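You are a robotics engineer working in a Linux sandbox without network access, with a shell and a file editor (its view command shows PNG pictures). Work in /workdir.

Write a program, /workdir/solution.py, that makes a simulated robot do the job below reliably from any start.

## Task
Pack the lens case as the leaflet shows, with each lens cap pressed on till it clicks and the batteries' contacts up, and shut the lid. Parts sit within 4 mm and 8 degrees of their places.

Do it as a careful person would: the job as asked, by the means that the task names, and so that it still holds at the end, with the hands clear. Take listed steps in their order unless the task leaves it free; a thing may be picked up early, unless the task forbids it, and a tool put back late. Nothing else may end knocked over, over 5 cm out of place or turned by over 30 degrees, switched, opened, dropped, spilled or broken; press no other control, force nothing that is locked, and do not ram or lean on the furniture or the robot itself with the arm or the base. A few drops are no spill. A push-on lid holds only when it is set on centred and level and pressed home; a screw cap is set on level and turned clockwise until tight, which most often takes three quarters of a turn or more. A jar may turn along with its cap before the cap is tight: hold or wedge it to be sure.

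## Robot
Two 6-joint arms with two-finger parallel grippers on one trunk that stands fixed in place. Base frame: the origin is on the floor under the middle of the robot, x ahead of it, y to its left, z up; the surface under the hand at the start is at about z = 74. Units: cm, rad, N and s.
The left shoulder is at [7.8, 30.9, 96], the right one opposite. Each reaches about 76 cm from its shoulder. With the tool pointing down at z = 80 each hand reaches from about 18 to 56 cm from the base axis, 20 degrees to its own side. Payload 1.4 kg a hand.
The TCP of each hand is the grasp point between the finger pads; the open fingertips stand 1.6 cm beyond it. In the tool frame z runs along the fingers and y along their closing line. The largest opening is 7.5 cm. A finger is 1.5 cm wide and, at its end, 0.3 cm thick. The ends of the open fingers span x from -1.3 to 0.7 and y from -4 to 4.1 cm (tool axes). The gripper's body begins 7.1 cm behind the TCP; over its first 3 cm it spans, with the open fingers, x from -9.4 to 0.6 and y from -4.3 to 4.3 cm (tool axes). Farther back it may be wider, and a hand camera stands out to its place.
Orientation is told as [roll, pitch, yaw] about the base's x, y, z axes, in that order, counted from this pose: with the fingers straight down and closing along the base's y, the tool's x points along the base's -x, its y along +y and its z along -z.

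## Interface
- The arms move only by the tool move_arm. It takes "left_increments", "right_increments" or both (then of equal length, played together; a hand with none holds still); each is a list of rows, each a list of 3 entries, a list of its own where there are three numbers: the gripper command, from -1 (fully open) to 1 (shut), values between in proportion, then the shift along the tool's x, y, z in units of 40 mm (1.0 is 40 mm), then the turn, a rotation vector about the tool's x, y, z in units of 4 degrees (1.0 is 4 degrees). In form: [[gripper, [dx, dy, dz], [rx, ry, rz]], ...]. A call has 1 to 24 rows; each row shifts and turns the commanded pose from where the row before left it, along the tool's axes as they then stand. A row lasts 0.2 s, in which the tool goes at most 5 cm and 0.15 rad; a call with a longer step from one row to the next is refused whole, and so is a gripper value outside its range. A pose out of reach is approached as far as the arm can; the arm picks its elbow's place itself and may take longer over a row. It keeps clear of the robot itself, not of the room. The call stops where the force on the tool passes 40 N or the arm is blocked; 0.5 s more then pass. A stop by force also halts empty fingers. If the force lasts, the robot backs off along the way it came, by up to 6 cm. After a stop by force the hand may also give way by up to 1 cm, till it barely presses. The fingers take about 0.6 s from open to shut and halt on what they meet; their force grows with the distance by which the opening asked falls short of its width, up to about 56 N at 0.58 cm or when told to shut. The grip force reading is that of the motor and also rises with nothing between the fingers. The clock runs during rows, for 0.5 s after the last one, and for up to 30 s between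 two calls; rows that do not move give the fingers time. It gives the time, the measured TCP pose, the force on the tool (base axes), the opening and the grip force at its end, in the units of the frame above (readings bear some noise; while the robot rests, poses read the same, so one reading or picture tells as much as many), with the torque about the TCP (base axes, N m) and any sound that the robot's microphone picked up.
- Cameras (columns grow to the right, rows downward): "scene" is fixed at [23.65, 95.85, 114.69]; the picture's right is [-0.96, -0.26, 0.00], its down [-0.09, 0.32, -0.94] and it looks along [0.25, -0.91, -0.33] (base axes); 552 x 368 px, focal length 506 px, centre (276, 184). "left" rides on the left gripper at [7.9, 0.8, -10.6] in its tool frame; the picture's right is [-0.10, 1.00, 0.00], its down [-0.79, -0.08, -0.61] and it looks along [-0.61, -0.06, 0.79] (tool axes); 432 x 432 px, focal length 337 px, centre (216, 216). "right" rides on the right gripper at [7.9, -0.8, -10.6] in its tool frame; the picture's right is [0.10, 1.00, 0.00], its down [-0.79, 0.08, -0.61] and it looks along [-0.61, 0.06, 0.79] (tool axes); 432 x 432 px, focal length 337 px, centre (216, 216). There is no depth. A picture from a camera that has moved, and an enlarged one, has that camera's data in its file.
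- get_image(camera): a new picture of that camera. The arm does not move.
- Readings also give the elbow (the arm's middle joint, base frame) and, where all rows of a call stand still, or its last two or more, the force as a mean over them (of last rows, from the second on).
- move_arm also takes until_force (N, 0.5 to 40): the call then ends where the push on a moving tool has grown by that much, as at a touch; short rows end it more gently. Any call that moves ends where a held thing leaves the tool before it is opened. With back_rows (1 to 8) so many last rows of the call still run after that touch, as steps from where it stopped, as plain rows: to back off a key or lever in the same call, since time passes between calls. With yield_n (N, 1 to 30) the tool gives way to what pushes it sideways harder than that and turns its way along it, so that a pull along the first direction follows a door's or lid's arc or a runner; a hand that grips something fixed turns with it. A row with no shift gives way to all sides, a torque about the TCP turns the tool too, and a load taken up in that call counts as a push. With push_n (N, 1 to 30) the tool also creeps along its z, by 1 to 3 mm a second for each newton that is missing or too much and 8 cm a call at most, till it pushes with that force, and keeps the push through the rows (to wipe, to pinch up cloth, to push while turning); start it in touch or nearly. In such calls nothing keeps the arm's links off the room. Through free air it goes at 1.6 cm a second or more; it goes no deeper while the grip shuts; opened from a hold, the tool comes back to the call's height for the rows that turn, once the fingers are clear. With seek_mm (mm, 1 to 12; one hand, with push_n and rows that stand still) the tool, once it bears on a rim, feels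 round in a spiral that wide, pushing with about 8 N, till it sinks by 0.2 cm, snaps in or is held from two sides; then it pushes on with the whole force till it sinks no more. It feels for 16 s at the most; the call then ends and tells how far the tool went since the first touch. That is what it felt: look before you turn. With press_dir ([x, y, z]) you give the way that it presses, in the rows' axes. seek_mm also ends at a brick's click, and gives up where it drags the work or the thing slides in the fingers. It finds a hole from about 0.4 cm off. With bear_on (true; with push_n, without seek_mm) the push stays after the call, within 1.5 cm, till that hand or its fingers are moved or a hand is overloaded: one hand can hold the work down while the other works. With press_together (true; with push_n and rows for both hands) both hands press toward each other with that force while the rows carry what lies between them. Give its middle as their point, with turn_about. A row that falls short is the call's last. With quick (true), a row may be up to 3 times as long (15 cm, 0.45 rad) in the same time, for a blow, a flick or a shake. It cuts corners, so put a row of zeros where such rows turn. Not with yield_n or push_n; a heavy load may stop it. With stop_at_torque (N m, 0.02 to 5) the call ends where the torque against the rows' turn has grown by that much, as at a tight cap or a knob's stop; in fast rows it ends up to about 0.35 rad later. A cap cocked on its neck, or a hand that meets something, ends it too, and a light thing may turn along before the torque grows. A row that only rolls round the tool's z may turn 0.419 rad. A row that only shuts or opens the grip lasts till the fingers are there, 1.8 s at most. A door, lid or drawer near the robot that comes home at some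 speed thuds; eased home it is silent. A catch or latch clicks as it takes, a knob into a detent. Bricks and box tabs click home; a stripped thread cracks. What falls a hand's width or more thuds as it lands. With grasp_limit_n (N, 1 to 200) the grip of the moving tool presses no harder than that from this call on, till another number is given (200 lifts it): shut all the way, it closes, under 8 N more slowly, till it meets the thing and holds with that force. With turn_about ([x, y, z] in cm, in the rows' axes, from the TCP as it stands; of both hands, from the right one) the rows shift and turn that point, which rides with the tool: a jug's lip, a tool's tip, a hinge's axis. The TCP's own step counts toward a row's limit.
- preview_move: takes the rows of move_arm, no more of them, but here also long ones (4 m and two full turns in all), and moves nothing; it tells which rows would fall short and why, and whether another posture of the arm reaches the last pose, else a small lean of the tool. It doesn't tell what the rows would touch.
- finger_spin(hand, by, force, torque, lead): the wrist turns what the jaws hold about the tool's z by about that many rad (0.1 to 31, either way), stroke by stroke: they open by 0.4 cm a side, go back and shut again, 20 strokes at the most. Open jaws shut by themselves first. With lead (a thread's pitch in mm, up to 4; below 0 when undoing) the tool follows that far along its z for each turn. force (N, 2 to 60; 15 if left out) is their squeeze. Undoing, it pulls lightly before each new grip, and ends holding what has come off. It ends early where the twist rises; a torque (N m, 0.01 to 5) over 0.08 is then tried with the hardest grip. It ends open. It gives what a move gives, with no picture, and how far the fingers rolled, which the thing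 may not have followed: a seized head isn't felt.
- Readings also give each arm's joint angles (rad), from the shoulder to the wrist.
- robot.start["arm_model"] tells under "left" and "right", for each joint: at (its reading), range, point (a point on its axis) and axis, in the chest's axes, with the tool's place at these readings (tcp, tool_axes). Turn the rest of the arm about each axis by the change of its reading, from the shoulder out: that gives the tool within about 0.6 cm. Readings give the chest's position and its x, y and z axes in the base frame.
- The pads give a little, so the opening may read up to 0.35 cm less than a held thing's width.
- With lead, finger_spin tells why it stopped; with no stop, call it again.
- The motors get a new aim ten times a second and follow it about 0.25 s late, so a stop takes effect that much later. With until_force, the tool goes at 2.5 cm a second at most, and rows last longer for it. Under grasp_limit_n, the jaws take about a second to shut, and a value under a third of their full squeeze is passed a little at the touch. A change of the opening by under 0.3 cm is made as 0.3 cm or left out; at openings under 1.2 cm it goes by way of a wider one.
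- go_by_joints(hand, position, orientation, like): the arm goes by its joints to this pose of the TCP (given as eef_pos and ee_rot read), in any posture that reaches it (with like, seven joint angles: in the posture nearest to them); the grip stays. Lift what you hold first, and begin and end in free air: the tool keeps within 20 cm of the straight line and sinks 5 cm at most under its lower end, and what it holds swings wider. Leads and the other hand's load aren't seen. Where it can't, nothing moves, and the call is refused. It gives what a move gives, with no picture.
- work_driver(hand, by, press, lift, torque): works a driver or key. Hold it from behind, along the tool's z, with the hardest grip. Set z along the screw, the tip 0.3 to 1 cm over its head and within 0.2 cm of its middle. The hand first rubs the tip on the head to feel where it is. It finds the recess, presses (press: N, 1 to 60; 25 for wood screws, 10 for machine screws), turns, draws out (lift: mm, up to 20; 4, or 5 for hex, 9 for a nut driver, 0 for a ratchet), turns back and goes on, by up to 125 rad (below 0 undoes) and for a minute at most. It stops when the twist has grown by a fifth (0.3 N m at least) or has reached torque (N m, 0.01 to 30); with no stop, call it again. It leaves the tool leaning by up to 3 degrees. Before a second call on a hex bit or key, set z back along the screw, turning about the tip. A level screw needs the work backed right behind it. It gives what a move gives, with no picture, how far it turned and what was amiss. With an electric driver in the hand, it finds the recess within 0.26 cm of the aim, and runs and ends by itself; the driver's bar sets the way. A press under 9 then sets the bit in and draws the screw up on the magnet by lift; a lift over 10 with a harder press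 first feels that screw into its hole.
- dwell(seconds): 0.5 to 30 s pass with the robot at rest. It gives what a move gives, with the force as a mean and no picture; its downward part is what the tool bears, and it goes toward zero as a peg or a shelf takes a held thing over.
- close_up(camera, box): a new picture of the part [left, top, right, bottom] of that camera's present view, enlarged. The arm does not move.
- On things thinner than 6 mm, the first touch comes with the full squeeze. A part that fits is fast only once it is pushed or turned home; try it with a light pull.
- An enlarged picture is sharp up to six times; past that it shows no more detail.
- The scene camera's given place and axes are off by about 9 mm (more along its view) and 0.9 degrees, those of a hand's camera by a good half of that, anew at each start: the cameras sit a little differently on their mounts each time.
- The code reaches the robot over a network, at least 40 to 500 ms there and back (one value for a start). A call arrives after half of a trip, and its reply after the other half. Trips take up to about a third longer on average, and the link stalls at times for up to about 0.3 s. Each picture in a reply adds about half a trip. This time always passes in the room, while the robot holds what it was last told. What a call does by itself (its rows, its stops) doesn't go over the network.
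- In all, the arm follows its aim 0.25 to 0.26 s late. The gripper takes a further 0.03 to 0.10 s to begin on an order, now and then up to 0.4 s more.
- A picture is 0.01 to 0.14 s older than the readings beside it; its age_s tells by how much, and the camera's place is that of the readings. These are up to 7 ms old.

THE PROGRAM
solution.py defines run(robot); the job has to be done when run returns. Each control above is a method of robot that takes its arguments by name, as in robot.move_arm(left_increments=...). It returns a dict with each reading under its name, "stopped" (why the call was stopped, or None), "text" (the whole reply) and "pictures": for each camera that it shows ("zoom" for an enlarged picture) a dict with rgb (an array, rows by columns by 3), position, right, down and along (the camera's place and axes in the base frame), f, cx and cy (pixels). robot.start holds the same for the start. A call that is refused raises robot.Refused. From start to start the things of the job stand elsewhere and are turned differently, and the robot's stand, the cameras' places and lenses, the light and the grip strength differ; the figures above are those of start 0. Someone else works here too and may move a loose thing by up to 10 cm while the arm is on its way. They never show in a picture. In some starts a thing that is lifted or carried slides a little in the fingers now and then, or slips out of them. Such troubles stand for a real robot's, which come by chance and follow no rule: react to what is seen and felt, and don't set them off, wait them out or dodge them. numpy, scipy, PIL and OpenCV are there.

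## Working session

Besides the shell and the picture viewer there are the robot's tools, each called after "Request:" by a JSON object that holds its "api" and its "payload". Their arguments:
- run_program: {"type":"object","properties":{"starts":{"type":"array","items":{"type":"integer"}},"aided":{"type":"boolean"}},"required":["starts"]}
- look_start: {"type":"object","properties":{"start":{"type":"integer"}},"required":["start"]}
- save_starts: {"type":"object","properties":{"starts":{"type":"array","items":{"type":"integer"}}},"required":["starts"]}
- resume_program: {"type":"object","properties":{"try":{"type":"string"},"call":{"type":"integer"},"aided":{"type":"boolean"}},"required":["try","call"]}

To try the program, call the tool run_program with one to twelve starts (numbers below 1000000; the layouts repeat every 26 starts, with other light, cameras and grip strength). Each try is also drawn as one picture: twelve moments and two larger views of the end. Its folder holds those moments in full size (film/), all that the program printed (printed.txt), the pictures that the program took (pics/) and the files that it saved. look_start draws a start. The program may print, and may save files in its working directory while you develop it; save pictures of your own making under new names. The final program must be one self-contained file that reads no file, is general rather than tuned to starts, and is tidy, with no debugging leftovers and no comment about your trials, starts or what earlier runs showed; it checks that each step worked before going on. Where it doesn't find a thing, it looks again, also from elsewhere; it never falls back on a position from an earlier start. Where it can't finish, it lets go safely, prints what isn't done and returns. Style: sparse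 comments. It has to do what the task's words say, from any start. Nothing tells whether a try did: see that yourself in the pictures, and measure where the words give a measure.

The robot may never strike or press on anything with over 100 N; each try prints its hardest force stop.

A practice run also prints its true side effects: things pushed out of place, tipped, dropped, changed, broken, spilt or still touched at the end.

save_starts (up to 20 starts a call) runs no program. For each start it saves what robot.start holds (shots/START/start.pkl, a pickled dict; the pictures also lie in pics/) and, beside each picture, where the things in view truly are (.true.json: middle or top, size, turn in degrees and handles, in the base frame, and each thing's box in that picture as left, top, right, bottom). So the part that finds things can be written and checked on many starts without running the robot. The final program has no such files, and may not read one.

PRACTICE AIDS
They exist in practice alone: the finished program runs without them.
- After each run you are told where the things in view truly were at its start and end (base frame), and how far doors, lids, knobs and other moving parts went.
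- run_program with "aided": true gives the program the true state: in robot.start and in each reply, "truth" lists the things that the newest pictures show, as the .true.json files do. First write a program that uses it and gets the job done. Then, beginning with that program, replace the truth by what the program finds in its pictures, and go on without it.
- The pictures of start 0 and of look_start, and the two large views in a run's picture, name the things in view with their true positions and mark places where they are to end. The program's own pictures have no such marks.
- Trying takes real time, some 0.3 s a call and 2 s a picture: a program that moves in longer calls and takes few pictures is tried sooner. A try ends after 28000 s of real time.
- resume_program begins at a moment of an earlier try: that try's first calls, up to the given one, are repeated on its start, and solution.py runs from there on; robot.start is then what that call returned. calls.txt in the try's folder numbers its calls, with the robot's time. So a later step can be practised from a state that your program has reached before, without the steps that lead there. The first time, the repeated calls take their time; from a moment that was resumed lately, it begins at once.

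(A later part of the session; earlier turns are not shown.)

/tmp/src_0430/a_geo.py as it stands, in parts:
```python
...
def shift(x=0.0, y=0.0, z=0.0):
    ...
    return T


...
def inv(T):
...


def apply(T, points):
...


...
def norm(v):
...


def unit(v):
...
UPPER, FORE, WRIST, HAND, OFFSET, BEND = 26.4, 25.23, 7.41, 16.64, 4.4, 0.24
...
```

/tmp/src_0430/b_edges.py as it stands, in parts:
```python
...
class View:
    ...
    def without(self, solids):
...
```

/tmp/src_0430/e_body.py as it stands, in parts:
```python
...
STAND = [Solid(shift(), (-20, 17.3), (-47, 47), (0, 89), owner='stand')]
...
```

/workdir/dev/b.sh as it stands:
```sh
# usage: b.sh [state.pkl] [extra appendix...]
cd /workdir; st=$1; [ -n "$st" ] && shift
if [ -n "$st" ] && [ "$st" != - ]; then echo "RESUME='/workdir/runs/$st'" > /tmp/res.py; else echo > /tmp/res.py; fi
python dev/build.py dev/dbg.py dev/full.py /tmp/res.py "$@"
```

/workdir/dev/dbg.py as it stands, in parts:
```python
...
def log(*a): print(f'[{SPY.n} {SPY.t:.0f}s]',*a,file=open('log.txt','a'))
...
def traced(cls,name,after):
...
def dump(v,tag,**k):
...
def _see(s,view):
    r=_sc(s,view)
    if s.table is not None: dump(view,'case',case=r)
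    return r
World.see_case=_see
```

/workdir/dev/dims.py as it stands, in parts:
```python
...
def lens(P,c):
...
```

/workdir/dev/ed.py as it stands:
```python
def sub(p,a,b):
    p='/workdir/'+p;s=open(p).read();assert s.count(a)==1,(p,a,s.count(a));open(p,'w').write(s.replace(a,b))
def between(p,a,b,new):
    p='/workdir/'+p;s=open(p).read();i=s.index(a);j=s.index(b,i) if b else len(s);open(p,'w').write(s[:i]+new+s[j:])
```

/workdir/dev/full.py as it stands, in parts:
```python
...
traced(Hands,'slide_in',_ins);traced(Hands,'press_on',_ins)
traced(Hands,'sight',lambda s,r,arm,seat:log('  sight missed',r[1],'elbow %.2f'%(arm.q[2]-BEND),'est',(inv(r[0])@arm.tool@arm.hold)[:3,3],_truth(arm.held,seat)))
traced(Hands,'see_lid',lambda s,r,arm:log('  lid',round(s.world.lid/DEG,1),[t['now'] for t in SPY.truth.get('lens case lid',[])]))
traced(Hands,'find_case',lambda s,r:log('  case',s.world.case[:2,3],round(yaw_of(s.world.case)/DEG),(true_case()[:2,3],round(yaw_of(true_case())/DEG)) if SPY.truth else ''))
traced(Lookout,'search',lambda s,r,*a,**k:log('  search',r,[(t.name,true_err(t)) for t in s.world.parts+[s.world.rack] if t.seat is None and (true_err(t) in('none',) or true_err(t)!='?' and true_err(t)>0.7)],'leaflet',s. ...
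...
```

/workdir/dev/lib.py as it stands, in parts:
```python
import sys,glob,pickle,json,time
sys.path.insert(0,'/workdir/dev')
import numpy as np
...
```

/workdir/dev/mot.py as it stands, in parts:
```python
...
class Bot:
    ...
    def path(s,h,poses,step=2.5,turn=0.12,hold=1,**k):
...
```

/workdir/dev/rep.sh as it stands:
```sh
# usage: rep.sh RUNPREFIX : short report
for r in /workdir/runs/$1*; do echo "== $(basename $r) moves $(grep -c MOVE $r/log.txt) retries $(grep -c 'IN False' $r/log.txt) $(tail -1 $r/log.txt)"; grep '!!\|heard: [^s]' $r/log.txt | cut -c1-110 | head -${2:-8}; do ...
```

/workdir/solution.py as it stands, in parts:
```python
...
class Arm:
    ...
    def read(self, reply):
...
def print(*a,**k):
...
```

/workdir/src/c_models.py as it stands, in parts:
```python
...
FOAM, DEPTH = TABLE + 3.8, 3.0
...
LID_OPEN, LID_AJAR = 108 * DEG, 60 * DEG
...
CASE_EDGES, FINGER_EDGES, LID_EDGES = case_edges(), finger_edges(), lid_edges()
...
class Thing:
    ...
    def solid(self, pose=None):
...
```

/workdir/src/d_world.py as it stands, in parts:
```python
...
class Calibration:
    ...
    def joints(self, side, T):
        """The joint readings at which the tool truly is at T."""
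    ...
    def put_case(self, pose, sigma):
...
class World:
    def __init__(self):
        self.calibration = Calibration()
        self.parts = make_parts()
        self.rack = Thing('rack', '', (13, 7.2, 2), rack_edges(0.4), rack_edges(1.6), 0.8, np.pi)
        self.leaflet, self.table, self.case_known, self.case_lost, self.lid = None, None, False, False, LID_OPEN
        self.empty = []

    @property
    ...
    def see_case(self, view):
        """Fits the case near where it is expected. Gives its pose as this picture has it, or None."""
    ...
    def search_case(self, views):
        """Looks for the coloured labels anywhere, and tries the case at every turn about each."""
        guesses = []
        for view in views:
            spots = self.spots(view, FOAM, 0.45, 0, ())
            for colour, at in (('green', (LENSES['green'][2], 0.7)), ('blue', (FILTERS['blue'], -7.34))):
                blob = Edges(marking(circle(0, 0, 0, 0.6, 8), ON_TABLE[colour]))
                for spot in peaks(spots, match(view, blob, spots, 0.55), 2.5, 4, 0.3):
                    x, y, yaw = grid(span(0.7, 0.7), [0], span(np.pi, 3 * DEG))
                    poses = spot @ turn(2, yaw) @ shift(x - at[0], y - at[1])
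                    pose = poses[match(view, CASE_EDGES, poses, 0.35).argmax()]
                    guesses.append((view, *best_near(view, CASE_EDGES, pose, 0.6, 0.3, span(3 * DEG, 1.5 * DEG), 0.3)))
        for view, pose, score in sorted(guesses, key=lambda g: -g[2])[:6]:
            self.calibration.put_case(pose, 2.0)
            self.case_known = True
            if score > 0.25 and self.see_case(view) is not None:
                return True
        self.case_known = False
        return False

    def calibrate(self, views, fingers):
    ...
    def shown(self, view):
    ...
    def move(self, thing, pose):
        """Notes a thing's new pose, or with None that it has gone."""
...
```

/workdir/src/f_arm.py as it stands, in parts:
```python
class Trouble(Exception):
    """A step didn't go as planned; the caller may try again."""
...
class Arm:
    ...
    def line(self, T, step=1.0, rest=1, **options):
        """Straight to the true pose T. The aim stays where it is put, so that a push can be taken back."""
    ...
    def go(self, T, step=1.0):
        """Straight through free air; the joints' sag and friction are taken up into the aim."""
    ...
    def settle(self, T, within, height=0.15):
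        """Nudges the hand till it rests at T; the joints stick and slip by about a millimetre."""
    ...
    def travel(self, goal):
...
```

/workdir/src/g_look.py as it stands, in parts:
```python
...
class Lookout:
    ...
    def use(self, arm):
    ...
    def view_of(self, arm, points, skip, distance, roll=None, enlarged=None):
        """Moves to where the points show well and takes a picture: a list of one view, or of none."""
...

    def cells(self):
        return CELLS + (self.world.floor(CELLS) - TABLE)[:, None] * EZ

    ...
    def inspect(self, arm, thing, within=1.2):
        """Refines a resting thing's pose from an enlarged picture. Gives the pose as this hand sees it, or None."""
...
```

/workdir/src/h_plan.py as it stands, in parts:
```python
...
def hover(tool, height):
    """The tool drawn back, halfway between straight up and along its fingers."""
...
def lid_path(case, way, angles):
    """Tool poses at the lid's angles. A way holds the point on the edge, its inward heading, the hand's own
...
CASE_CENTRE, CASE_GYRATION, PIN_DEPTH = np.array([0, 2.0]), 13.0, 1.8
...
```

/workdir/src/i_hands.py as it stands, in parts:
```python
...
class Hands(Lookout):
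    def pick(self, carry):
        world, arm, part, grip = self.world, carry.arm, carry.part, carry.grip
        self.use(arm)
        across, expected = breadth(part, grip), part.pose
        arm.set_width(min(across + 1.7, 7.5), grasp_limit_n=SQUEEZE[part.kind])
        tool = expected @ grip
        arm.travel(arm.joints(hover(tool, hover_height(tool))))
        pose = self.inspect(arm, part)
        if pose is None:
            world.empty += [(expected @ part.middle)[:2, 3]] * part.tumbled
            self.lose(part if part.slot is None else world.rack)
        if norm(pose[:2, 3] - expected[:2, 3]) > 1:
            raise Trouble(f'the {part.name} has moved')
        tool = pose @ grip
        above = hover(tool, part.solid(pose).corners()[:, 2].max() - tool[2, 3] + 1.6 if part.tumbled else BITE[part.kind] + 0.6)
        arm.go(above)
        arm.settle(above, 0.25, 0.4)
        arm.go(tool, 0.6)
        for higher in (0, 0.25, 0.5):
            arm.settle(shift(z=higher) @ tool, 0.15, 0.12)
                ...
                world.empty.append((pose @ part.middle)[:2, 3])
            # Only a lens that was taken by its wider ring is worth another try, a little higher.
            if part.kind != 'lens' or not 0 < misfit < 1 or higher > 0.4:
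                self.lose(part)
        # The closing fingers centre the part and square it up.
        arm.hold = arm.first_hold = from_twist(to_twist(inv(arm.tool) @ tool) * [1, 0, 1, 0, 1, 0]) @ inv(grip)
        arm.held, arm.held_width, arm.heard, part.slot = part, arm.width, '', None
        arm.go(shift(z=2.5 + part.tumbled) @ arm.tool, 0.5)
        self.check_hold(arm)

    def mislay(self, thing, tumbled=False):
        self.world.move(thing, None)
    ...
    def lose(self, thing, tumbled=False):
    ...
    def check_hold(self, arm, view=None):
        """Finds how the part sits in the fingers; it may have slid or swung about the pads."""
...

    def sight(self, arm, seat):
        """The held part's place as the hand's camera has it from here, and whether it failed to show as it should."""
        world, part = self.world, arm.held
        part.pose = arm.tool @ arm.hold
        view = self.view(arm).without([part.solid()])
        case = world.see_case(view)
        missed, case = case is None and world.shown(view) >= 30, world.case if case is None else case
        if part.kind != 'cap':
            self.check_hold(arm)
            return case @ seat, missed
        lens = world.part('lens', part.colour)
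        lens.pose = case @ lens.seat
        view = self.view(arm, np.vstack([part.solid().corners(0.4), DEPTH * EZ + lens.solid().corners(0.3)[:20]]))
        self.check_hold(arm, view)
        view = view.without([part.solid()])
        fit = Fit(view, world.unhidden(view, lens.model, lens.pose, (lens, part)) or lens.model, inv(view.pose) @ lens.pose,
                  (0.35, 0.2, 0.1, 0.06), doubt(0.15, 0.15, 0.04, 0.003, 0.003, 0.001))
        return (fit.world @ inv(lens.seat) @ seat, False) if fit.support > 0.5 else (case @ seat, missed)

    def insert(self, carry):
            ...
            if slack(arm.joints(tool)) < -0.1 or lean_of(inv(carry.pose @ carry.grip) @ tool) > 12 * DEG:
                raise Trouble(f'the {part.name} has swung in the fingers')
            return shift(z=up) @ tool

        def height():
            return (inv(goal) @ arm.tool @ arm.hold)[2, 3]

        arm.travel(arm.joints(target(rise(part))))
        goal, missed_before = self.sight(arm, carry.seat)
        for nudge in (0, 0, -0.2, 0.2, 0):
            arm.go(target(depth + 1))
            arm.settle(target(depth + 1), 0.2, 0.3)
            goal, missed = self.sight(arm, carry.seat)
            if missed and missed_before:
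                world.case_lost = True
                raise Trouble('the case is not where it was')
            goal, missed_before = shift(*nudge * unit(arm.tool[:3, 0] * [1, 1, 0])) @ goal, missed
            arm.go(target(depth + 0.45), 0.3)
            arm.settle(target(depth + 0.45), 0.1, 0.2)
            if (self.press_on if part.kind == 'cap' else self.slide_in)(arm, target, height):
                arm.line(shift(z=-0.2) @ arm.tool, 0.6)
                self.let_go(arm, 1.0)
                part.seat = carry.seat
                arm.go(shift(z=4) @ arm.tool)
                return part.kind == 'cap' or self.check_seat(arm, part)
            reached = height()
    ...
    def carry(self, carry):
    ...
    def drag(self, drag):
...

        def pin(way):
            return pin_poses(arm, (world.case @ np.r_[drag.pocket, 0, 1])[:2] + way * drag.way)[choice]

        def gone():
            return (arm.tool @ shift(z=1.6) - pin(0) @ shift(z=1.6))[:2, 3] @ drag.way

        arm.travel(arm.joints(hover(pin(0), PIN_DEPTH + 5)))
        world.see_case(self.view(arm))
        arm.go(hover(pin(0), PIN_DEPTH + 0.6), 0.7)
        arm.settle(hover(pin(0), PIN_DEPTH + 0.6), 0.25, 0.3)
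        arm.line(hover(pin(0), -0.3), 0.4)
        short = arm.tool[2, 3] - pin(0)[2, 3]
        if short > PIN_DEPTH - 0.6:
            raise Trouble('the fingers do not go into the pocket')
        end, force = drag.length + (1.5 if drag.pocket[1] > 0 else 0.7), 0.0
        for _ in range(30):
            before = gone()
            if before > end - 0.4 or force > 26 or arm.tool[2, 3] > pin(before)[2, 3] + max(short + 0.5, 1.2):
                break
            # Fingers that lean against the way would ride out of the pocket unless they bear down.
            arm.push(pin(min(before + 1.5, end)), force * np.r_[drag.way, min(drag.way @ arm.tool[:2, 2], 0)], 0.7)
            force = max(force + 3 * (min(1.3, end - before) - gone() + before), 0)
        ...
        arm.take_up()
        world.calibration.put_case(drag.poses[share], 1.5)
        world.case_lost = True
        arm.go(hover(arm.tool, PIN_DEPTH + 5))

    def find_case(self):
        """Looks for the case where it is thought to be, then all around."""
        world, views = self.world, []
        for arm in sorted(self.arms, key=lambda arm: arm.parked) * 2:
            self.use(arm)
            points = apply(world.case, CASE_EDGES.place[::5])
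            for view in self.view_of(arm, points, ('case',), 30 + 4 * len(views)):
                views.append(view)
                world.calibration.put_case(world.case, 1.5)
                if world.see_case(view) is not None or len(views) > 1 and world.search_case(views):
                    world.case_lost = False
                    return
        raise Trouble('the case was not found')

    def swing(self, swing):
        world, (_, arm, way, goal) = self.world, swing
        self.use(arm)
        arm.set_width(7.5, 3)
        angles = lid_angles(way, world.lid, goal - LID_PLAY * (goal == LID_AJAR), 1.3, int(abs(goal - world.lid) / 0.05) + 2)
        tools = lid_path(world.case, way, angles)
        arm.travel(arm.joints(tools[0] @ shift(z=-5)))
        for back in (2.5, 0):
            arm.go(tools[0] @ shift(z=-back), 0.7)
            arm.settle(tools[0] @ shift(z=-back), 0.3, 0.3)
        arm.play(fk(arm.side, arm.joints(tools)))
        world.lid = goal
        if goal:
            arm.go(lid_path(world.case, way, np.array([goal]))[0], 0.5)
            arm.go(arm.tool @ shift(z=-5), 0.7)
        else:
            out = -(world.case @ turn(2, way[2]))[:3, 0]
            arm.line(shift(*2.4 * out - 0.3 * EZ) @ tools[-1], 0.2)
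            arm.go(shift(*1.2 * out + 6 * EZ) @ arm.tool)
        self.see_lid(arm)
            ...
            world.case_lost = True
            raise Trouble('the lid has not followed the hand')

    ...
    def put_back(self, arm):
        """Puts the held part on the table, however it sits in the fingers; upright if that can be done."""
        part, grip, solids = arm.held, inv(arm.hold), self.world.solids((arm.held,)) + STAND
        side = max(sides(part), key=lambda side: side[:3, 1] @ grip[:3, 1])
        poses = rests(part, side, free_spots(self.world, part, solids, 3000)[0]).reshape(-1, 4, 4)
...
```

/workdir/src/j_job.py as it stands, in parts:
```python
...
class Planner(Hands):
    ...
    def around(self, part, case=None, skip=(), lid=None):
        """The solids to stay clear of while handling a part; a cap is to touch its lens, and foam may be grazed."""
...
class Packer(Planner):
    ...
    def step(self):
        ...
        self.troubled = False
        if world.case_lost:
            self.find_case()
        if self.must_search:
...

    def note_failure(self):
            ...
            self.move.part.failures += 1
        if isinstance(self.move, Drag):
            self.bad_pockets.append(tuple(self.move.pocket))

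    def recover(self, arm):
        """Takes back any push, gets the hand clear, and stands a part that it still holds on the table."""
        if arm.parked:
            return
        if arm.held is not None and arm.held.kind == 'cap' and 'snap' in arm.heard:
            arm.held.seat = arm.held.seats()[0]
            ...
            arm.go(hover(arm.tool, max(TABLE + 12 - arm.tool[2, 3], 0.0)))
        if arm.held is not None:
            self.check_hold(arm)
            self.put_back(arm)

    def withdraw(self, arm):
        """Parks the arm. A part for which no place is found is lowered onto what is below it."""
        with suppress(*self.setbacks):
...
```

```bash
cd /workdir; cp -r src /tmp/src_051; cat > /tmp/e.py <<'E'
import sys; sys.path.insert(0,'/workdir/dev')
from ed import sub,between
sub('src/d_world.py',"""        self.leaflet, self.table, self.case_known, self.case_lost, self.lid = None, None, False, False, LID_OPEN
        self.empty = []
""","""        self.leaflet, self.table, self.case_known, self.lid, self.empty = None, None, False, LID_OPEN, []
        # How far the case may have gone since it was last seen.
        self.adrift = 0.0
""")
sub('src/d_world.py',"""        guesses = []
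        for view in views:
            spots = self.spots(view, FOAM""","""        guesses, before, known = [], self.case, self.case_known
        for view in views:
            spots = self.spots(view, FOAM""")
sub('src/d_world.py',"""        self.case_known = False
        return False
""","""        self.calibration.put_case(before, 2.0)
        self.case_known = known
        return False
""")
between('src/i_hands.py','    def find_case(self):','    def swing(self, swing):','')
sub('src/g_look.py',"""    def cells(self):
""",'''    def find_case(self):
        """Looks for the case where it is thought to be, then all around."""
        world, views = self.world, []
        for arm in sorted(self.arms, key=lambda arm: arm.parked) * 2:
            self.use(arm)
            points = apply(world.case, CASE_EDGES.place[::5])
            for view in self.view_of(arm, points, ('case',), 29 + world.adrift + 4 * len(views)):
                views.append(view)
                world.calibration.put_case(world.case, 1.5)
                if world.see_case(view) is not None or world.search_case(views):
                    world.adrift = 0.0
                    return
        raise Trouble('the case was not found')

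    def sight_case(self, arm):
        """The case's pose as the hand's camera has it from here. If it should show but doesn't, it is looked for."""
        world, tool, before = self.world, arm.tool, self.world.case
        view = self.view(arm).without([arm.held.solid(tool @ arm.hold)] if arm.held else [])
        case = world.see_case(view)
        if case is None and world.shown(view) >= 30:
            world.adrift = 10.0
            arm.go(hover(tool, 4))
            self.find_case()
            if norm(apply(world.case - before, CASE_EDGES.place)).max() > 1:
                raise Trouble('the case has been moved')
            self.use(arm)
            arm.travel(arm.joints(hover(tool, 4)))
            arm.go(tool)
        return world.case if case is None else case

    def cells(self):
''')
between('src/i_hands.py','    def sight(self, arm, seat):','        lens = world.part(','''    def sight(self, arm, seat):
        """The held part's place as the hand's camera has it from here."""
        world, part, case = self.world, arm.held, self.sight_case(arm)
        part.pose = arm.tool @ arm.hold
        if part.kind != 'cap':
            self.check_hold(arm)
            return case @ seat
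''')
sub('src/i_hands.py',"return (fit.world @ inv(lens.seat) @ seat, False) if fit.support > 0.5 else (case @ seat, missed)","return (fit.world @ inv(lens.seat) if fit.support > 0.5 else case) @ seat")
sub('src/i_hands.py',"goal, missed_before = self.sight(arm, carry.seat)","goal = self.sight(arm, carry.seat)")
sub('src/i_hands.py',"""            goal, missed = self.sight(arm, carry.seat)
            if missed and missed_before:
                world.case_lost = True
                raise Trouble('the case is not where it was')
            goal, missed_before = shift(*nudge * unit(arm.tool[:3, 0] * [1, 1, 0])) @ goal, missed
""","""            goal = shift(*nudge * unit(arm.tool[:3, 0] * [1, 1, 0])) @ self.sight(arm, carry.seat)
""")
sub('src/i_hands.py',"""            self.check_hold(arm)
        raise Trouble(f'the {part.name} does not go in')""","""            self.check_hold(arm)
        world.adrift = 1.5
        raise Trouble(f'the {part.name} does not go in')""")
sub('src/i_hands.py',"""        world.see_case(self.view(arm))
        arm.go(hover(pin(0), PIN_DEPTH + 0.6), 0.7)
        arm.settle(hover(pin(0), PIN_DEPTH + 0.6), 0.25, 0.3)
        arm.line(""","""        for height in (2.5, 0.6):
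            self.sight_case(arm)
            arm.go(hover(pin(0), PIN_DEPTH + height), 0.7)
        arm.settle(hover(pin(0), PIN_DEPTH + 0.6), 0.25, 0.3)
        world.adrift = 10.0
        arm.line(""")
sub('src/i_hands.py',"""        world.calibration.put_case(drag.poses[share], 1.5)
        world.case_lost = True
""","""        world.calibration.put_case(drag.poses[share], 1.5)
        world.adrift = 1.5
""")
sub('src/i_hands.py',"""        for back in (2.5, 0):
            arm.go(tools[0]""","""        for back in (2.5, 0):
            self.sight_case(arm)
            tools = lid_path(world.case, way, angles)
            arm.go(tools[0]""")
sub('src/i_hands.py',"""            world.case_lost = True
            raise Trouble('the lid has""","""            world.adrift = 10.0
            raise Trouble('the lid has""")
sub('src/i_hands.py',"""        part, grip, solids = arm.held, inv(arm.hold), self.world.solids((arm.held,)) + STAND
""","""        self.use(arm)
        part, grip, solids = arm.held, inv(arm.hold), self.world.solids((arm.held,)) + STAND
""")
sub('src/i_hands.py',"""        pose = self.inspect(arm, part)
        if pose is None:
            world.empty += [(expected @ part.middle)[:2, 3]] * part.tumbled
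            self.lose(part if part.slot is None else world.rack)
""","""        pose, seen = self.inspect(arm, part, 1.2 + 0.4 * min(part.failures, 2)), part if part.slot is None else world.rack
        # What was found in the same place again may merely show badly from here.
        if pose is None and part.failures > 1 and not part.tumbled and seen.last_pose is not None:
            pose = expected if norm((seen.pose - seen.last_pose)[:2, 3]) < 1 else None
        if pose is None:
            world.empty += [(expected @ part.middle)[:2, 3]] * part.tumbled
            self.lose(seen)
""")
sub('src/j_job.py',"        if world.case_lost:\n","        if world.adrift:\n")
sub('src/j_job.py',"""        if arm.parked:
            return
        if arm.held is not None and arm.held.kind""","""        if arm.parked and arm.held is None:
            return
        if arm.held is not None and arm.held.kind""")
sub('src/j_job.py',"""        if arm.held is not None:
            self.check_hold(arm)
            self.put_back(arm)
""","""        if arm.held is not None:
            if self.world.adrift:
                self.find_case()
            self.check_hold(arm)
            self.put_back(arm)
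""")
sub('src/j_job.py',"""        if isinstance(self.move, Drag):
            self.bad_pockets.append(tuple(self.move.pocket))
""","""        if isinstance(self.move, Drag):
            self.bad_pockets.append(tuple(self.move.pocket))
        if isinstance(self.move, (Drag, Swing)):
            self.world.adrift = 10.0
""")
sub('src/i_hands.py',"""0.25, 0.3)
        world.adrift = 10.0
        arm.line(""","""0.25, 0.3)
        arm.line(""")
sub('src/i_hands.py',"""            world.adrift = 10.0
            raise Trouble('the lid has""","""            raise Trouble('the lid has""")
sub('dev/full.py',"log('  sight missed',r[1],'elbow %.2f'%(arm.q[2]-BEND),'est',(inv(r[0])@arm.tool@arm.hold)","log('  sight','elbow %.2f'%(arm.q[2]-BEND),'est',(inv(r)@arm.tool@arm.hold)")
sub('dev/full.py',"traced(Hands,'find_case'","traced(Lookout,'find_case'")
sub('dev/dbg.py',"    if s.table is not None: dump(view,'case',case=r)\n","    if s.table is not None: dump(view,'case',case=r)\n    if s.table is not None and r is None: log('  case unseen, shown',s.shown(view),_sys._getframe(1).f_code.co_name)\n")
E
python /tmp/e.py; grep -n case_lost src/* dev/*.py; grep -n -A3 'def apply\|def without' src/*.py; grep -n -B3 -A6 'def swing' src/i_hands.py; cat src/h_plan.py | sed -n 100,218p
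```

```text
src/a_geo.py:59:def apply(T, points):
src/a_geo.py-60-    return points @ np.swapaxes(T[..., :3, :3], -1, -2) + T[..., None, :3, 3]
src/a_geo.py-61-
src/a_geo.py-62-
--
src/b_edges.py:45:    def without(self, solids):
src/b_edges.py-46-        view = copy.copy(self)
src/b_edges.py-47-        view.log = self.log.copy()
src/b_edges.py-48-        for solid in solids:
--
src/d_world.py:294:    def without_others(self, view, part):
src/d_world.py-295-        """The picture without the other parts, except for a cap's own lens, on which it may lie."""
src/d_world.py-296-        return view.without([s for s in self.solids(self.mates(part)) if s.owner in self.parts])
src/d_world.py-297-
223-        world.adrift = 1.5
224-        arm.go(hover(arm.tool, PIN_DEPTH + 5))
225-
226:    def swing(self, swing):
227-        world, (_, arm, way, goal) = self.world, swing
228-        self.use(arm)
229-        arm.set_width(7.5, 3)
230-        angles = lid_angles(way, world.lid, goal - LID_PLAY * (goal == LID_AJAR), 1.3, int(abs(goal - world.lid) / 0.05) + 2)
231-        tools = lid_path(world.case, way, angles)
232-        arm.travel(arm.joints(tools[0] @ shift(z=-5)))

def best_carry(arm, part, picks, places, pose, seat=None):
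    """The cheapest grip that suits both ends, with the part turned in its place as that needs."""
    count = len(picks)
    total = picks[:, None] + places[None]
    if part.period:
        total[(np.arange(count)[:, None] + np.arange(count)) % 2 == 1] = np.inf
    # A part that has given trouble is tried with other grips.
    pick, place, tilt = np.unravel_index((total + part.failures * RANDOM.random(total.shape)).argmin(), total.shape)
    return Carry(total[pick, place, tilt], arm, part, grips(part)[pick, tilt], pose @ turn(2, (place - pick) * 2 * np.pi / count), seat)


def free_spots(world, part, solids, count):
    """Random poses on the table with room around them, and how much."""
    (front, right), (_, left) = world.table
    spots = flat(*RANDOM.uniform([front + 5.5, right + 2, -np.pi], [56, left - 2, np.pi], (count, 3)).T)
    room = np.min([s.distance(spots[:, :3, 3] + EZ * z) for s in solids for z in (1, 5)], 0) - part.size[:2 + part.tumbled].max() / 2
    return spots[room > 2.5], room[room > 2.5]


# Swinging the lid: the open fingers straddle its edge and ride along with it.

Swing = namedtuple('Swing', 'cost arm way goal')
LID_PLAY = 5 * DEG


def straddle(edge, heading, slant, roll):
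    """The tool in the lid's frame, pointing along heading in the lid's plane and by slant down through it."""
    half, sin, cos = LID_DEPTH / 2, np.abs(np.sin(slant)), np.cos(slant)
    depth = half * sin + 1.7
    aside = np.sign(slant) * ((half + depth * sin) / cos - half * cos) / 2
    frame = shift(edge[..., 0], edge[..., 1], half) @ turn(2, heading) @ turn(1, slant)
    return frame @ shift(depth - 1.6, 0, aside) @ turn(1, np.pi / 2) @ turn(2, roll)


def lid_angles(way, start, goal, gap, count):
    """From the angle start to goal, but no lower than where the led point is gap above the case."""
    return np.linspace(start, np.maximum(goal, -gap / way[..., 1]), count, axis=-1)


def lid_path(case, way, angles):
    """Tool poses at the lid's angles. A way holds the point on the edge, its inward heading, the hand's own
    heading and slant at the start and at the end, and its roll."""
    x, y, inward, veer0, veer1, slant0, slant1, roll = [c[..., None] for c in np.moveaxis(way, -1, 0)]
    share = np.clip((LID_OPEN - angles) / (LID_OPEN - 0.15), 0, 1)
    return lid_frame(case, angles) @ straddle(np.stack([x, y], -1), inward + veer0 + (veer1 - veer0) * share,
                                              slant0 + (slant1 - slant0) * share, roll)


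def plan_lid(arm, world, case, start, goal, skip=()):
    """The cheapest way for this arm to lead the lid from one angle to another."""
    edges = [(x, -LID_LENGTH, np.pi / 2) for x in (-13, -9, -5, 5, 9, 13)] + [(-15.5, -15, 0), (15.5, -15, np.pi)]
    k, *rest = grid(range(len(edges)), span(0.9, 0.3), span(0.9, 0.3), span(0.6, 0.2), [0.45, 0.58], [-np.pi / 2, np.pi / 2])
    ways = np.c_[(np.array(edges)[k], *rest)]
    ways = ways[slack(arm.joints(lid_path(case, ways, np.full((1, 1), max(start, goal)))[:, 0])) > 0.04]
    angles = lid_angles(ways, start, goal, 2.2, 7)[:, [0, *range(7), 6]]
    tools = lid_path(case, ways, angles) @ shift(z=-5 * np.r_[1, np.zeros(7), goal > 0])
    q = arm.joints(tools)
    room = slack(q).min(1)
    cost = 0.1 / (np.abs(room) + 0.05) + np.square(ways[:, 3:6]).sum(1) + np.abs(np.diff(q, axis=1)).max((1, 2))
    solids, hand = world.solids(('lid', *skip), case) + STAND, hand_balls(7.5)
    for best in np.split(np.argsort(np.where(room > 0.04, cost, np.inf))[:min(700, (room > 0.04).sum())], [40, 200]):
        for station in range(8, -1, -1):
            if len(best):
                points = apply(inv(lid_frame(case, angles[best, station])) @ tools[best, station], hand[:, :3])
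                lid = np.min([s.distance(points + HINGE * EY) - hand[:, 3] for s in case_solids(shift(), 0)[2:]], (0, 2))
                rest = arm.gaps(q[best, station], solids, 7.5)
                best = best[(rest > [0.1 if station > 6 else 0.5, 1]).all(1) & (lid > 0.1)]
        if len(best):
            return Swing(cost[best[0]], arm, ways[best[0]], goal)
    return Swing(np.inf, arm, None, goal)


# Sliding the case: the shut fingers stand in an empty pocket and pull. It trails like a sledge.

CASE_CENTRE, CASE_GYRATION, PIN_DEPTH = np.array([0, 2.0]), 13.0, 1.8
Drag = namedtuple('Drag', 'arm pocket way length poses')


def trail(case, pocket, ways, steps):
    """The case's pose after each centimetre for which the pocket is pulled along each of the ways."""
    point, yaw, poses = (case @ np.r_[pocket, 0, 1])[:2], np.full(len(ways), yaw_of(case)), []
    lever = pocket - CASE_CENTRE
    for step in range(1, steps + 1):
        r = turn(2, yaw)[:, :2, :2] @ lever
        yaw = yaw + (r[:, 0] * ways[:, 1] - r[:, 1] * ways[:, 0]) / (CASE_GYRATION ** 2 + lever @ lever)
        poses.append(flat(*(point + step * ways).T, yaw, FOAM) @ shift(*-pocket))
    return np.stack(poses, 1)


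def pin_poses(arm, point):
    """Tool poses, by roll and tilt, with the shut fingers' ends at a point of the foam's plane, sunk into it."""
    heading = np.arctan2(point[1] - 30 * arm.side, point[0] - 6)
    lean = flat(*point[:2], heading, FOAM - PIN_DEPTH) @ turn(2, span(0.5, 0.5))[:, None] @ turn(1, -TILTS[1:-1])
    return lean[:, :, None] @ DOWN @ turn(2, span(1.6, 0.8)) @ shift(z=-1.6)


def pin_strain(arm, world, case, pocket, skip=()):
    tool = pin_poses(arm, case @ np.r_[pocket, 0, 1])
    stations = [hover(tool, height) for height in (PIN_DEPTH + 1, PIN_DEPTH + 5)]
    cost = strain(arm, stations, world.solids(skip, case) + STAND, np.zeros(tool.shape[:-2]))
    return np.where(slack(arm.joints(tool)) > 0.03, cost, np.inf)


def outline(thing):
    """Upright discs (x, y, radius, height) that stand for a thing seen from above."""
    if thing.kind == 'rack':
        points = apply(thing.pose, oblong(0, 0, 0, *thing.size[:2] - 1, 1.5)[0])
        return np.array([[x, y, 0.7, 2] for x, y, _ in points])
    middle, corners = (thing.pose @ thing.middle)[:2, 3], thing.solid().corners()
    return np.array([[*middle, norm(corners[:, :2] - middle).max(), corners[:, 2].max() - TABLE + 0.5]])


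def clearance(cases, discs):
    """How far each disc stays from the case, its handle and its open lid, for many poses of the case."""
    x, y, _ = np.moveaxis(apply(inv(cases), discs[:, :3]), -1, 0)
    back = np.where(discs[:, 3] <= 2, HINGE + 0.5, HINGE + 3.7 + 0.33 * discs[:, 3])
    boxes = (np.abs(x) - 15.5, np.maximum(y - back, -8.7 - y)), (np.abs(x) - 4.8, np.abs(y + 9.4) - 2)
    return np.min([np.hypot(np.maximum(a, 0), np.maximum(b, 0)) for a, b in boxes], 0) - discs[:, 2]
```

```bash
cd /workdir; cat > /tmp/e.py <<'E'
import sys; sys.path.insert(0,'/workdir/dev')
from ed import sub,between
sub('src/g_look.py',"""        world, views = self.world, []
        for arm in sorted(self.arms, key=lambda arm: arm.parked) * 2:""","""        world, views, distance = self.world, [], 29 + self.world.adrift
        world.adrift = 0.0
        for arm in sorted(self.arms, key=lambda arm: arm.parked) * 2:""")
sub('src/g_look.py',"29 + world.adrift + 4 * len(views)","distance + 4 * len(views)")
sub('src/g_look.py',"""                    world.adrift = 0.0
                    return
""","""                    return
""")
E
python /tmp/e.py; bash dev/b.sh; python - <<'E'
import ast,builtins,sys
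src=open('/workdir/solution.py').read()
import symtable
top=symtable.symtable(src,'s','exec');g={s.get_name() for s in top.get_symbols() if s.is_assigned() or s.is_imported() or s.is_namespace()}|set(dir(builtins))
def walk(t):
    for s in t.get_symbols():
        if s.is_global() and s.is_referenced() and s.get_name() not in g: print('undefined',s.get_name(),t.get_name())
    for c in t.get_children(): walk(c)
walk(top)
E
```

```text
2680 lines
```

Request:
{"api": "run_program", "payload": {"starts": [58,59,62,63,64,65], "aided": true}}

```text
start 58: the program ran to its end; ended at 925 s after 521 calls; force stops 0; side effects: none; picture: runs/052_start58/film.png
truly, at the start (base frame, cm): lens case middle [43.2, 3.2, 75.9], turned -89.0 degrees; red-ringed lens middle [30.5, 33.0, 76.4], turned -98.0 degrees; yellow-ringed lens middle [32.9, 47.9, 76.6], turned 131.0 degrees; green-ringed lens middle [47.8, 47.4, 76.7], turned 24.0 degrees; white-ringed lens middle [66.0, 41.1, 76.9], turned 81.0 degrees; orange filter middle [53.9, 27.7, 77.1], turned -57.0 degrees; blue filter middle [49.3, 34.8, 77.1], turned -57.0 degrees; grey filter middle [51.6, 31.3, 77.1], turned -57.0 degrees; camera battery middle [38.0, -20.0, 76.6], turned -91.0 degrees; camera battery middle [41.6, -41.7, 76.6], turned 162.0 degrees; yellow lens cap middle [59.7, -14.1, 74.7], turned 105.0 degrees; green lens cap middle [31.5, -21.3, 74.7], turned -136.0 degrees; white lens cap middle [35.4, -32.4, 74.7], turned -131.0 degrees; lens case lid middle [59.1, 3.3, 85.5], turned to 108.0 degrees (shut 0.0, open 108.0); filter rack middle [51.6, 31.3, 75.0], turned -57.0 degrees
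truly, at the end (base frame, cm): lens case middle [46.3, 5.7, 75.9], turned -86.0 degrees; red-ringed lens middle [51.1, 16.8, 77.2], turned 141.0 degrees; yellow-ringed lens middle [51.6, 9.4, 77.4], turned 63.0 degrees; green-ringed lens middle [52.0, 2.1, 77.5], turned -26.0 degrees; orange filter middle [42.9, 16.8, 77.3], turned -86.0 degrees; blue filter middle [43.4, 13.0, 77.3], turned -86.0 degrees; grey filter middle [43.5, 8.9, 77.3], turned -86.0 degrees; camera battery middle [44.4, -4.9, 77.4], turned -86.0 degrees; camera battery middle [44.0, 1.9, 77.4], turned -86.0 degrees; red lens cap middle [51.1, 16.8, 79.2], turned 101.0 degrees; yellow lens cap middle [51.6, 9.4, 79.6], turned 92.0 degrees; green lens cap middle [52.0, 2.1, 79.9], turned -150.0 degrees
truly, parts that move: lens case lid turns from 0 (shut) to 108 (open) degrees: 108 at the start, -0 to 108 on the way, -0 at the end
the yellow lens is not where it was thought to be
the yellow lens is not where it was thought to be
The case is packed and shut.

start 59: the program ran to its end; ended at 943 s after 519 calls; force stops 0; side effects: none; picture: runs/052_start59/film.png
truly, at the start (base frame, cm): lens case middle [35.2, -11.3, 75.9], turned -87.0 degrees; red-ringed lens middle [54.9, -10.1, 76.4], turned -80.0 degrees; yellow-ringed lens middle [28.0, 14.9, 76.6], turned 125.0 degrees; green-ringed lens middle [51.8, 27.9, 76.7], turned 161.0 degrees; white-ringed lens middle [32.4, 26.9, 76.9], turned -119.0 degrees; orange filter middle [45.6, 10.0, 77.1], turned -103.0 degrees; blue filter middle [47.5, 18.1, 77.1], turned -103.0 degrees; grey filter middle [46.6, 14.1, 77.1], turned -103.0 degrees; camera battery middle [42.2, -31.0, 76.6], turned 80.0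 degrees; camera battery middle [25.0, -40.7, 76.6], turned 14.0 degrees; red lens cap middle [36.0, -45.4, 74.7], turned -50.0 degrees; yellow lens cap middle [48.5, -37.0, 74.7], turned 87.0 degrees; green lens cap middle [66.1, -24.5, 74.7], turned -82.0 degrees; white lens cap middle [32.0, -36.9, 74.7], turned -13.0 degrees; lens case lid middle [51.1, -10.5, 85.5], turned to 108.0 degrees (shut 0.0, open 108.0); filter rack middle [46.6, 14.1, 75.0], turned -103.0 degrees
truly, at the end (base frame, cm): lens case middle [35.2, -11.3, 75.9], turned -87.0 degrees; red-ringed lens middle [40.2, -0.4, 77.2], turned 31.0 degrees; yellow-ringed lens middle [40.5, -7.5, 77.4], turned -106.0 degrees; orange filter middle [32.2, 0.0, 77.3], turned 92.0 degrees; blue filter middle [32.4, -4.0, 77.3], turned -87.0 degrees; grey filter middle [32.6, -8.0, 77.3], turned -87.0 degrees; camera battery middle [32.6, -14.9, 77.4], turned 93.0 degrees; red lens cap middle [40.2, -0.4, 79.2], turned 79.0 degrees; yellow lens cap middle [40.5, -7.5, 79.6], turned -108.0 degrees; lens case lid middle [36.4, -11.2, 80.9], turned to -0.0 degrees (shut 0.0, open 108.0)
truly, parts that move: lens case lid turns from 0 (shut) to 108 (open) degrees: 108 at the start, -0 to 108 on the way, -0 at the end
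the yellow lens is not where it was thought to be
the yellow lens is not where it was thought to be
The case is packed and shut.

start 62: the program ran to its end; ended at 1484 s after 688 calls; force stops 1, the hardest at 40 N; side effects: none; picture: runs/052_start62/film.png
truly, at the start (base frame, cm): lens case middle [47.5, -6.5, 75.9], turned -111.0 degrees; red-ringed lens middle [37.9, 22.0, 76.4], turned 53.0 degrees; yellow-ringed lens middle [35.9, 31.5, 76.6], turned -160.0 degrees; green-ringed lens middle [49.7, 20.5, 76.7], turned -100.0 degrees; white-ringed lens middle [46.7, 32.4, 76.9], turned 99.0 degrees; orange filter middle [58.3, 25.0, 77.1], turned -90.0 degrees; blue filter middle [58.4, 33.4, 77.1], turned -90.0 degrees; grey filter middle [58.4, 29.2, 77.1], turned -90.0 degrees; camera battery middle [69.5, -32.7, 76.6], turned 135.0 degrees; camera battery middle [46.6, -40.6, 76.6], turned 150.0 degrees; red lens cap middle [53.1, -33.3, 74.7], turned -143.0 degrees; yellow lens cap middle [73.8, -14.7, 74.7], turned 128.0 degrees; green lens cap middle [37.7, -36.0, 74.7], turned 151.0 degrees; white lens cap middle [67.3, 3.2, 74.7], turned 136.0 degrees; lens case lid middle [62.3, -12.2, 85.5], turned to 108.0 degrees (shut 0.0, open 108.0); filter rack middle [58.4, 29.2, 75.0], turned -90.0 degrees
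truly, at the end (base frame, cm): lens case middle [47.4, -2.4, 75.9], turned -79.0 degrees; red-ringed lens middle [50.8, 9.0, 77.2], turned 9.0 degrees; yellow-ringed lens middle [52.2, 1.8, 77.4], turned 157.0 degrees; blue filter middle [43.6, 4.4, 77.3], turned -80.0 degrees; grey filter middle [44.3, 0.5, 77.3], turned -79.0 degrees; camera battery middle [46.7, -13.0, 77.4], turned -79.0 degrees; camera battery middle [45.3, -6.5, 77.4], turned -80.0 degrees; red lens cap middle [50.8, 9.0, 79.2], turned -79.0 degrees; yellow lens cap middle [52.2, 1.8, 79.6], turned 129.0 degrees
truly, parts that move: lens case lid turns from 0 (shut) to 108 (open) degrees: 108 at the start, -0 to 108 on the way, -0 at the end
the right hand met something
The case is packed and shut.

start 63: the program ran to its end; ended at 926 s after 511 calls; force stops 0; side effects: none; picture: runs/052_start63/film.png
truly, at the start (base frame, cm): lens case middle [36.3, 14.2, 75.9], turned -89.0 degrees; red-ringed lens middle [29.7, 37.5, 76.4], turned 47.0 degrees; yellow-ringed lens middle [24.1, 47.1, 76.6], turned -134.0 degrees; green-ringed lens middle [40.0, 42.7, 76.7], turned 28.0 degrees; white-ringed lens middle [26.8, 57.3, 76.9], turned -16.0 degrees; orange filter middle [49.3, 45.0, 77.1], turned -119.0 degrees; blue filter middle [53.4, 52.3, 77.1], turned -119.0 degrees; grey filter middle [51.3, 48.6, 77.1], turned -119.0 degrees; camera battery middle [22.7, 15.0, 76.6], turned -72.0 degrees; red lens cap middle [49.2, -12.2, 74.7], turned -44.0 degrees; yellow lens cap middle [35.2, -11.3, 74.7], turned -134.0 degrees; green lens cap middle [63.9, 15.1, 74.7], turned -137.0 degrees; white lens cap middle [39.0, -30.7, 74.7], turned 82.0 degrees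; filter rack middle [51.3, 48.6, 75.0], turned -119.0 degrees
truly, at the end (base frame, cm): lens case middle [36.3, 14.2, 75.9], turned -89.0 degrees; white-ringed lens middle [41.9, 2.9, 77.7], turned -141.0 degrees; camera battery middle [33.8, 3.7, 77.4], turned 91.0 degrees; lens case lid middle [37.5, 14.2, 80.9], turned to -0.0 degrees (shut 0.0, open 108.0)
truly, parts that move: lens case lid turns from 0 (shut) to 108 (open) degrees: 108 at the start, -0 to 108 on the way, -0 at the end
The case is packed and shut.

start 64: the program ran to its end; ended at 959 s after 535 calls; force stops 0; side effects: none; picture: runs/052_start64/film.png
truly, at the start (base frame, cm): lens case middle [38.0, -3.2, 75.9], turned -92.0 degrees; red-ringed lens middle [32.3, 21.7, 76.4], turned 69.0 degrees; yellow-ringed lens middle [33.3, 32.2, 76.6], turned -139.0 degrees; white-ringed lens middle [48.5, 32.6, 76.9], turned 165.0 degrees; orange filter middle [49.0, 17.2, 77.1], turned -81.0 degrees; blue filter middle [47.6, 25.4, 77.1], turned -81.0 degrees; camera battery middle [28.9, -35.5, 76.6], turned 58.0 degrees; camera battery middle [38.3, -25.5, 76.6], turned 11.0 degrees; red lens cap middle [63.3, -15.1, 74.7], turned -138.0 degrees; yellow lens cap middle [53.7, -23.1, 74.7], turned 16.0 degrees; green lens cap middle [40.4, -39.3, 74.7], turned 121.0 degrees; white lens cap middle [51.8, -40.9, 74.7], turned -28.0 degrees; lens case lid middle [53.9, -3.7, 85.5], turned to 108.0 degrees (shut 0.0, open 108.0); filter rack middle [48.3, 21.3, 75.0], turned -81.0 degrees
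truly, at the end (base frame, cm): lens case middle [38.0, -3.2, 75.9], turned -92.0 degrees; yellow-ringed lens middle [43.5, 0.1, 77.4], turned 131.0 degrees; green-ringed lens middle [43.3, -7.2, 77.5], turned -128.0 degrees; orange filter middle [35.8, 8.4, 77.3], turned -92.0 degrees; blue filter middle [35.7, 4.4, 77.3], turned -92.0 degrees; grey filter middle [35.5, 0.3, 77.3], turned -92.0 degrees; camera battery middle [35.1, -13.4, 77.4], turned 88.0 degrees; red lens cap middle [43.8, 7.4, 79.2], turned -103.0 degrees; yellow lens cap middle [43.5, 0.1, 79.6], turned -112.0 degrees; green lens cap middle [43.3, -7.2, 79.9], turned -132.0 degrees
truly, parts that move: lens case lid turns from 0 (shut) to 108 (open) degrees: 108 at the start, -0 to 108 on the way, -0 at the end
the green lens is not where it was thought to be
The case is packed and shut.

start 65: the program ran to its end; ended at 977 s after 493 calls; force stops 0; side effects: none; picture: runs/052_start65/film.png
truly, at the start (base frame, cm): lens case middle [37.9, -1.2, 75.9], turned -77.0 degrees; red-ringed lens middle [29.0, 23.8, 76.4], turned -82.0 degrees; yellow-ringed lens middle [48.2, 41.9, 76.6], turned -88.0 degrees; green-ringed lens middle [40.1, 42.2, 76.7], turned 168.0 degrees; white-ringed lens middle [34.1, 33.1, 76.9], turned 91.0 degrees; orange filter middle [42.7, 25.8, 77.1], turned -100.0 degrees; blue filter middle [44.2, 34.1, 77.1], turned -100.0 degrees; grey filter middle [43.4, 29.9, 77.1], turned -100.0 degrees; camera battery middle [42.2, -27.4, 76.6], turned 55.0 degrees; camera battery middle [32.6, -24.4, 76.6], turned 66.0 degrees; red lens cap middle [56.7, -21.3, 74.7], turned -127.0 degrees; yellow lens cap middle [29.5, -40.4,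 74.7], turned 49.0 degrees; green lens cap middle [25.4, -26.0, 74.7], turned 149.0 degrees; white lens cap middle [61.7, -1.8, 74.7], turned 107.0 degrees; lens case lid middle [53.4, 2.5, 85.5], turned to 108.0 degrees (shut 0.0, open 108.0); filter rack middle [43.4, 29.9, 75.0], turned -100.0 degrees
truly, at the end (base frame, cm): lens case middle [36.8, -2.2, 75.9], turned -79.0 degrees; camera battery middle [34.7, -6.1, 77.4], turned 100.0 degrees; filter rack middle [43.4, 29.9, 75.0], turned -100.0 degrees
truly, parts that move: lens case lid turns from 0 (shut) to 108 (open) degrees: 108 at the start, -0 to 108 on the way, -0 at the end
the white cap is not where it was thought to be
The case is packed and shut.
```

```bash
cd /workdir; bash dev/rep.sh 052 20; cd dev; python chk.py 052; cd ..; grep -h 'case unseen' runs/052*/log.txt | sed 's/.*shown//' | awk '{print ($1>=30?"big":"small"),$2}' | sort | uniq -c; grep 'case unseen' runs/052*/log.txt | awk '$6>=30' | cut -c1-120; python dev/jumps.py | tail -6 | cut -c1-250
```

```text
== 052_start58 moves 21 retries 0 [521 925s] END cpu 126
[190 378s] !! the yellow lens is not where it was thought to be
[251 480s] !! the yellow lens is not where it was thought to be
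[516 913s] TEXT heard: thud
[521 925s] !! The case is packed and shut.
== 052_start59 moves 19 retries 0 [519 943s] END cpu 130
[162 331s] !! the yellow lens is not where it was thought to be
[202 406s] !! the yellow lens is not where it was thought to be
[514 933s] TEXT heard: thud
[519 943s] !! The case is packed and shut.
== 052_start62 moves 27 retries 0 [688 1484s] END cpu 541
[290 759s] !! the right hand met something
[683 1471s] TEXT heard: thud
[688 1484s] !! The case is packed and shut.
== 052_start63 moves 18 retries 0 [511 926s] END cpu 115
[506 915s] TEXT heard: thud
[511 926s] !! The case is packed and shut.
== 052_start64 moves 19 retries 0 [535 959s] END cpu 125
[154 315s] !! the green lens is not where it was thought to be
[530 947s] TEXT heard: thud
[535 959s] !! The case is packed and shut.
== 052_start65 moves 19 retries 0 [493 977s] END cpu 125
[195 384s] !! the white cap is not where it was thought to be
[487 962s] TEXT heard: thud
[493 977s] !! The case is packed and shut.
052_start58 max xy,z,yaw,tilt [0.22 0.05 0.   0.  ] lid -0.0 case moved 4.0 3 []
052_start59 max xy,z,yaw,tilt [0.12 0.05 1.   0.  ] lid -0.0 case moved 0.0 0 []
052_start62 max xy,z,yaw,tilt [0.28 0.05 1.   0.  ] lid -0.0 case moved 4.8 32 []
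052_start63 max xy,z,yaw,tilt [0.24 0.05 0.   0.  ] lid -0.0 case moved 0.0 0 []
052_start64 max xy,z,yaw,tilt [0.16 0.05 0.   0.  ] lid -0.0 case moved 0.0 0 []
052_start65 max xy,z,yaw,tilt [0.25 0.05 1.   0.  ] lid -0.0 case moved 1.5 -2 []
      1 big sight_case
     21 small sight_case
runs/052_start62/log.txt:[191 506s]   case unseen, shown 41 sight_case
052_start58 lens case n95-96 d3.8 near7 #1 [ drag right [10.3 -4. ] [0]
052_start59 
052_start62 
052_start63 
052_start64 
052_start65 
```

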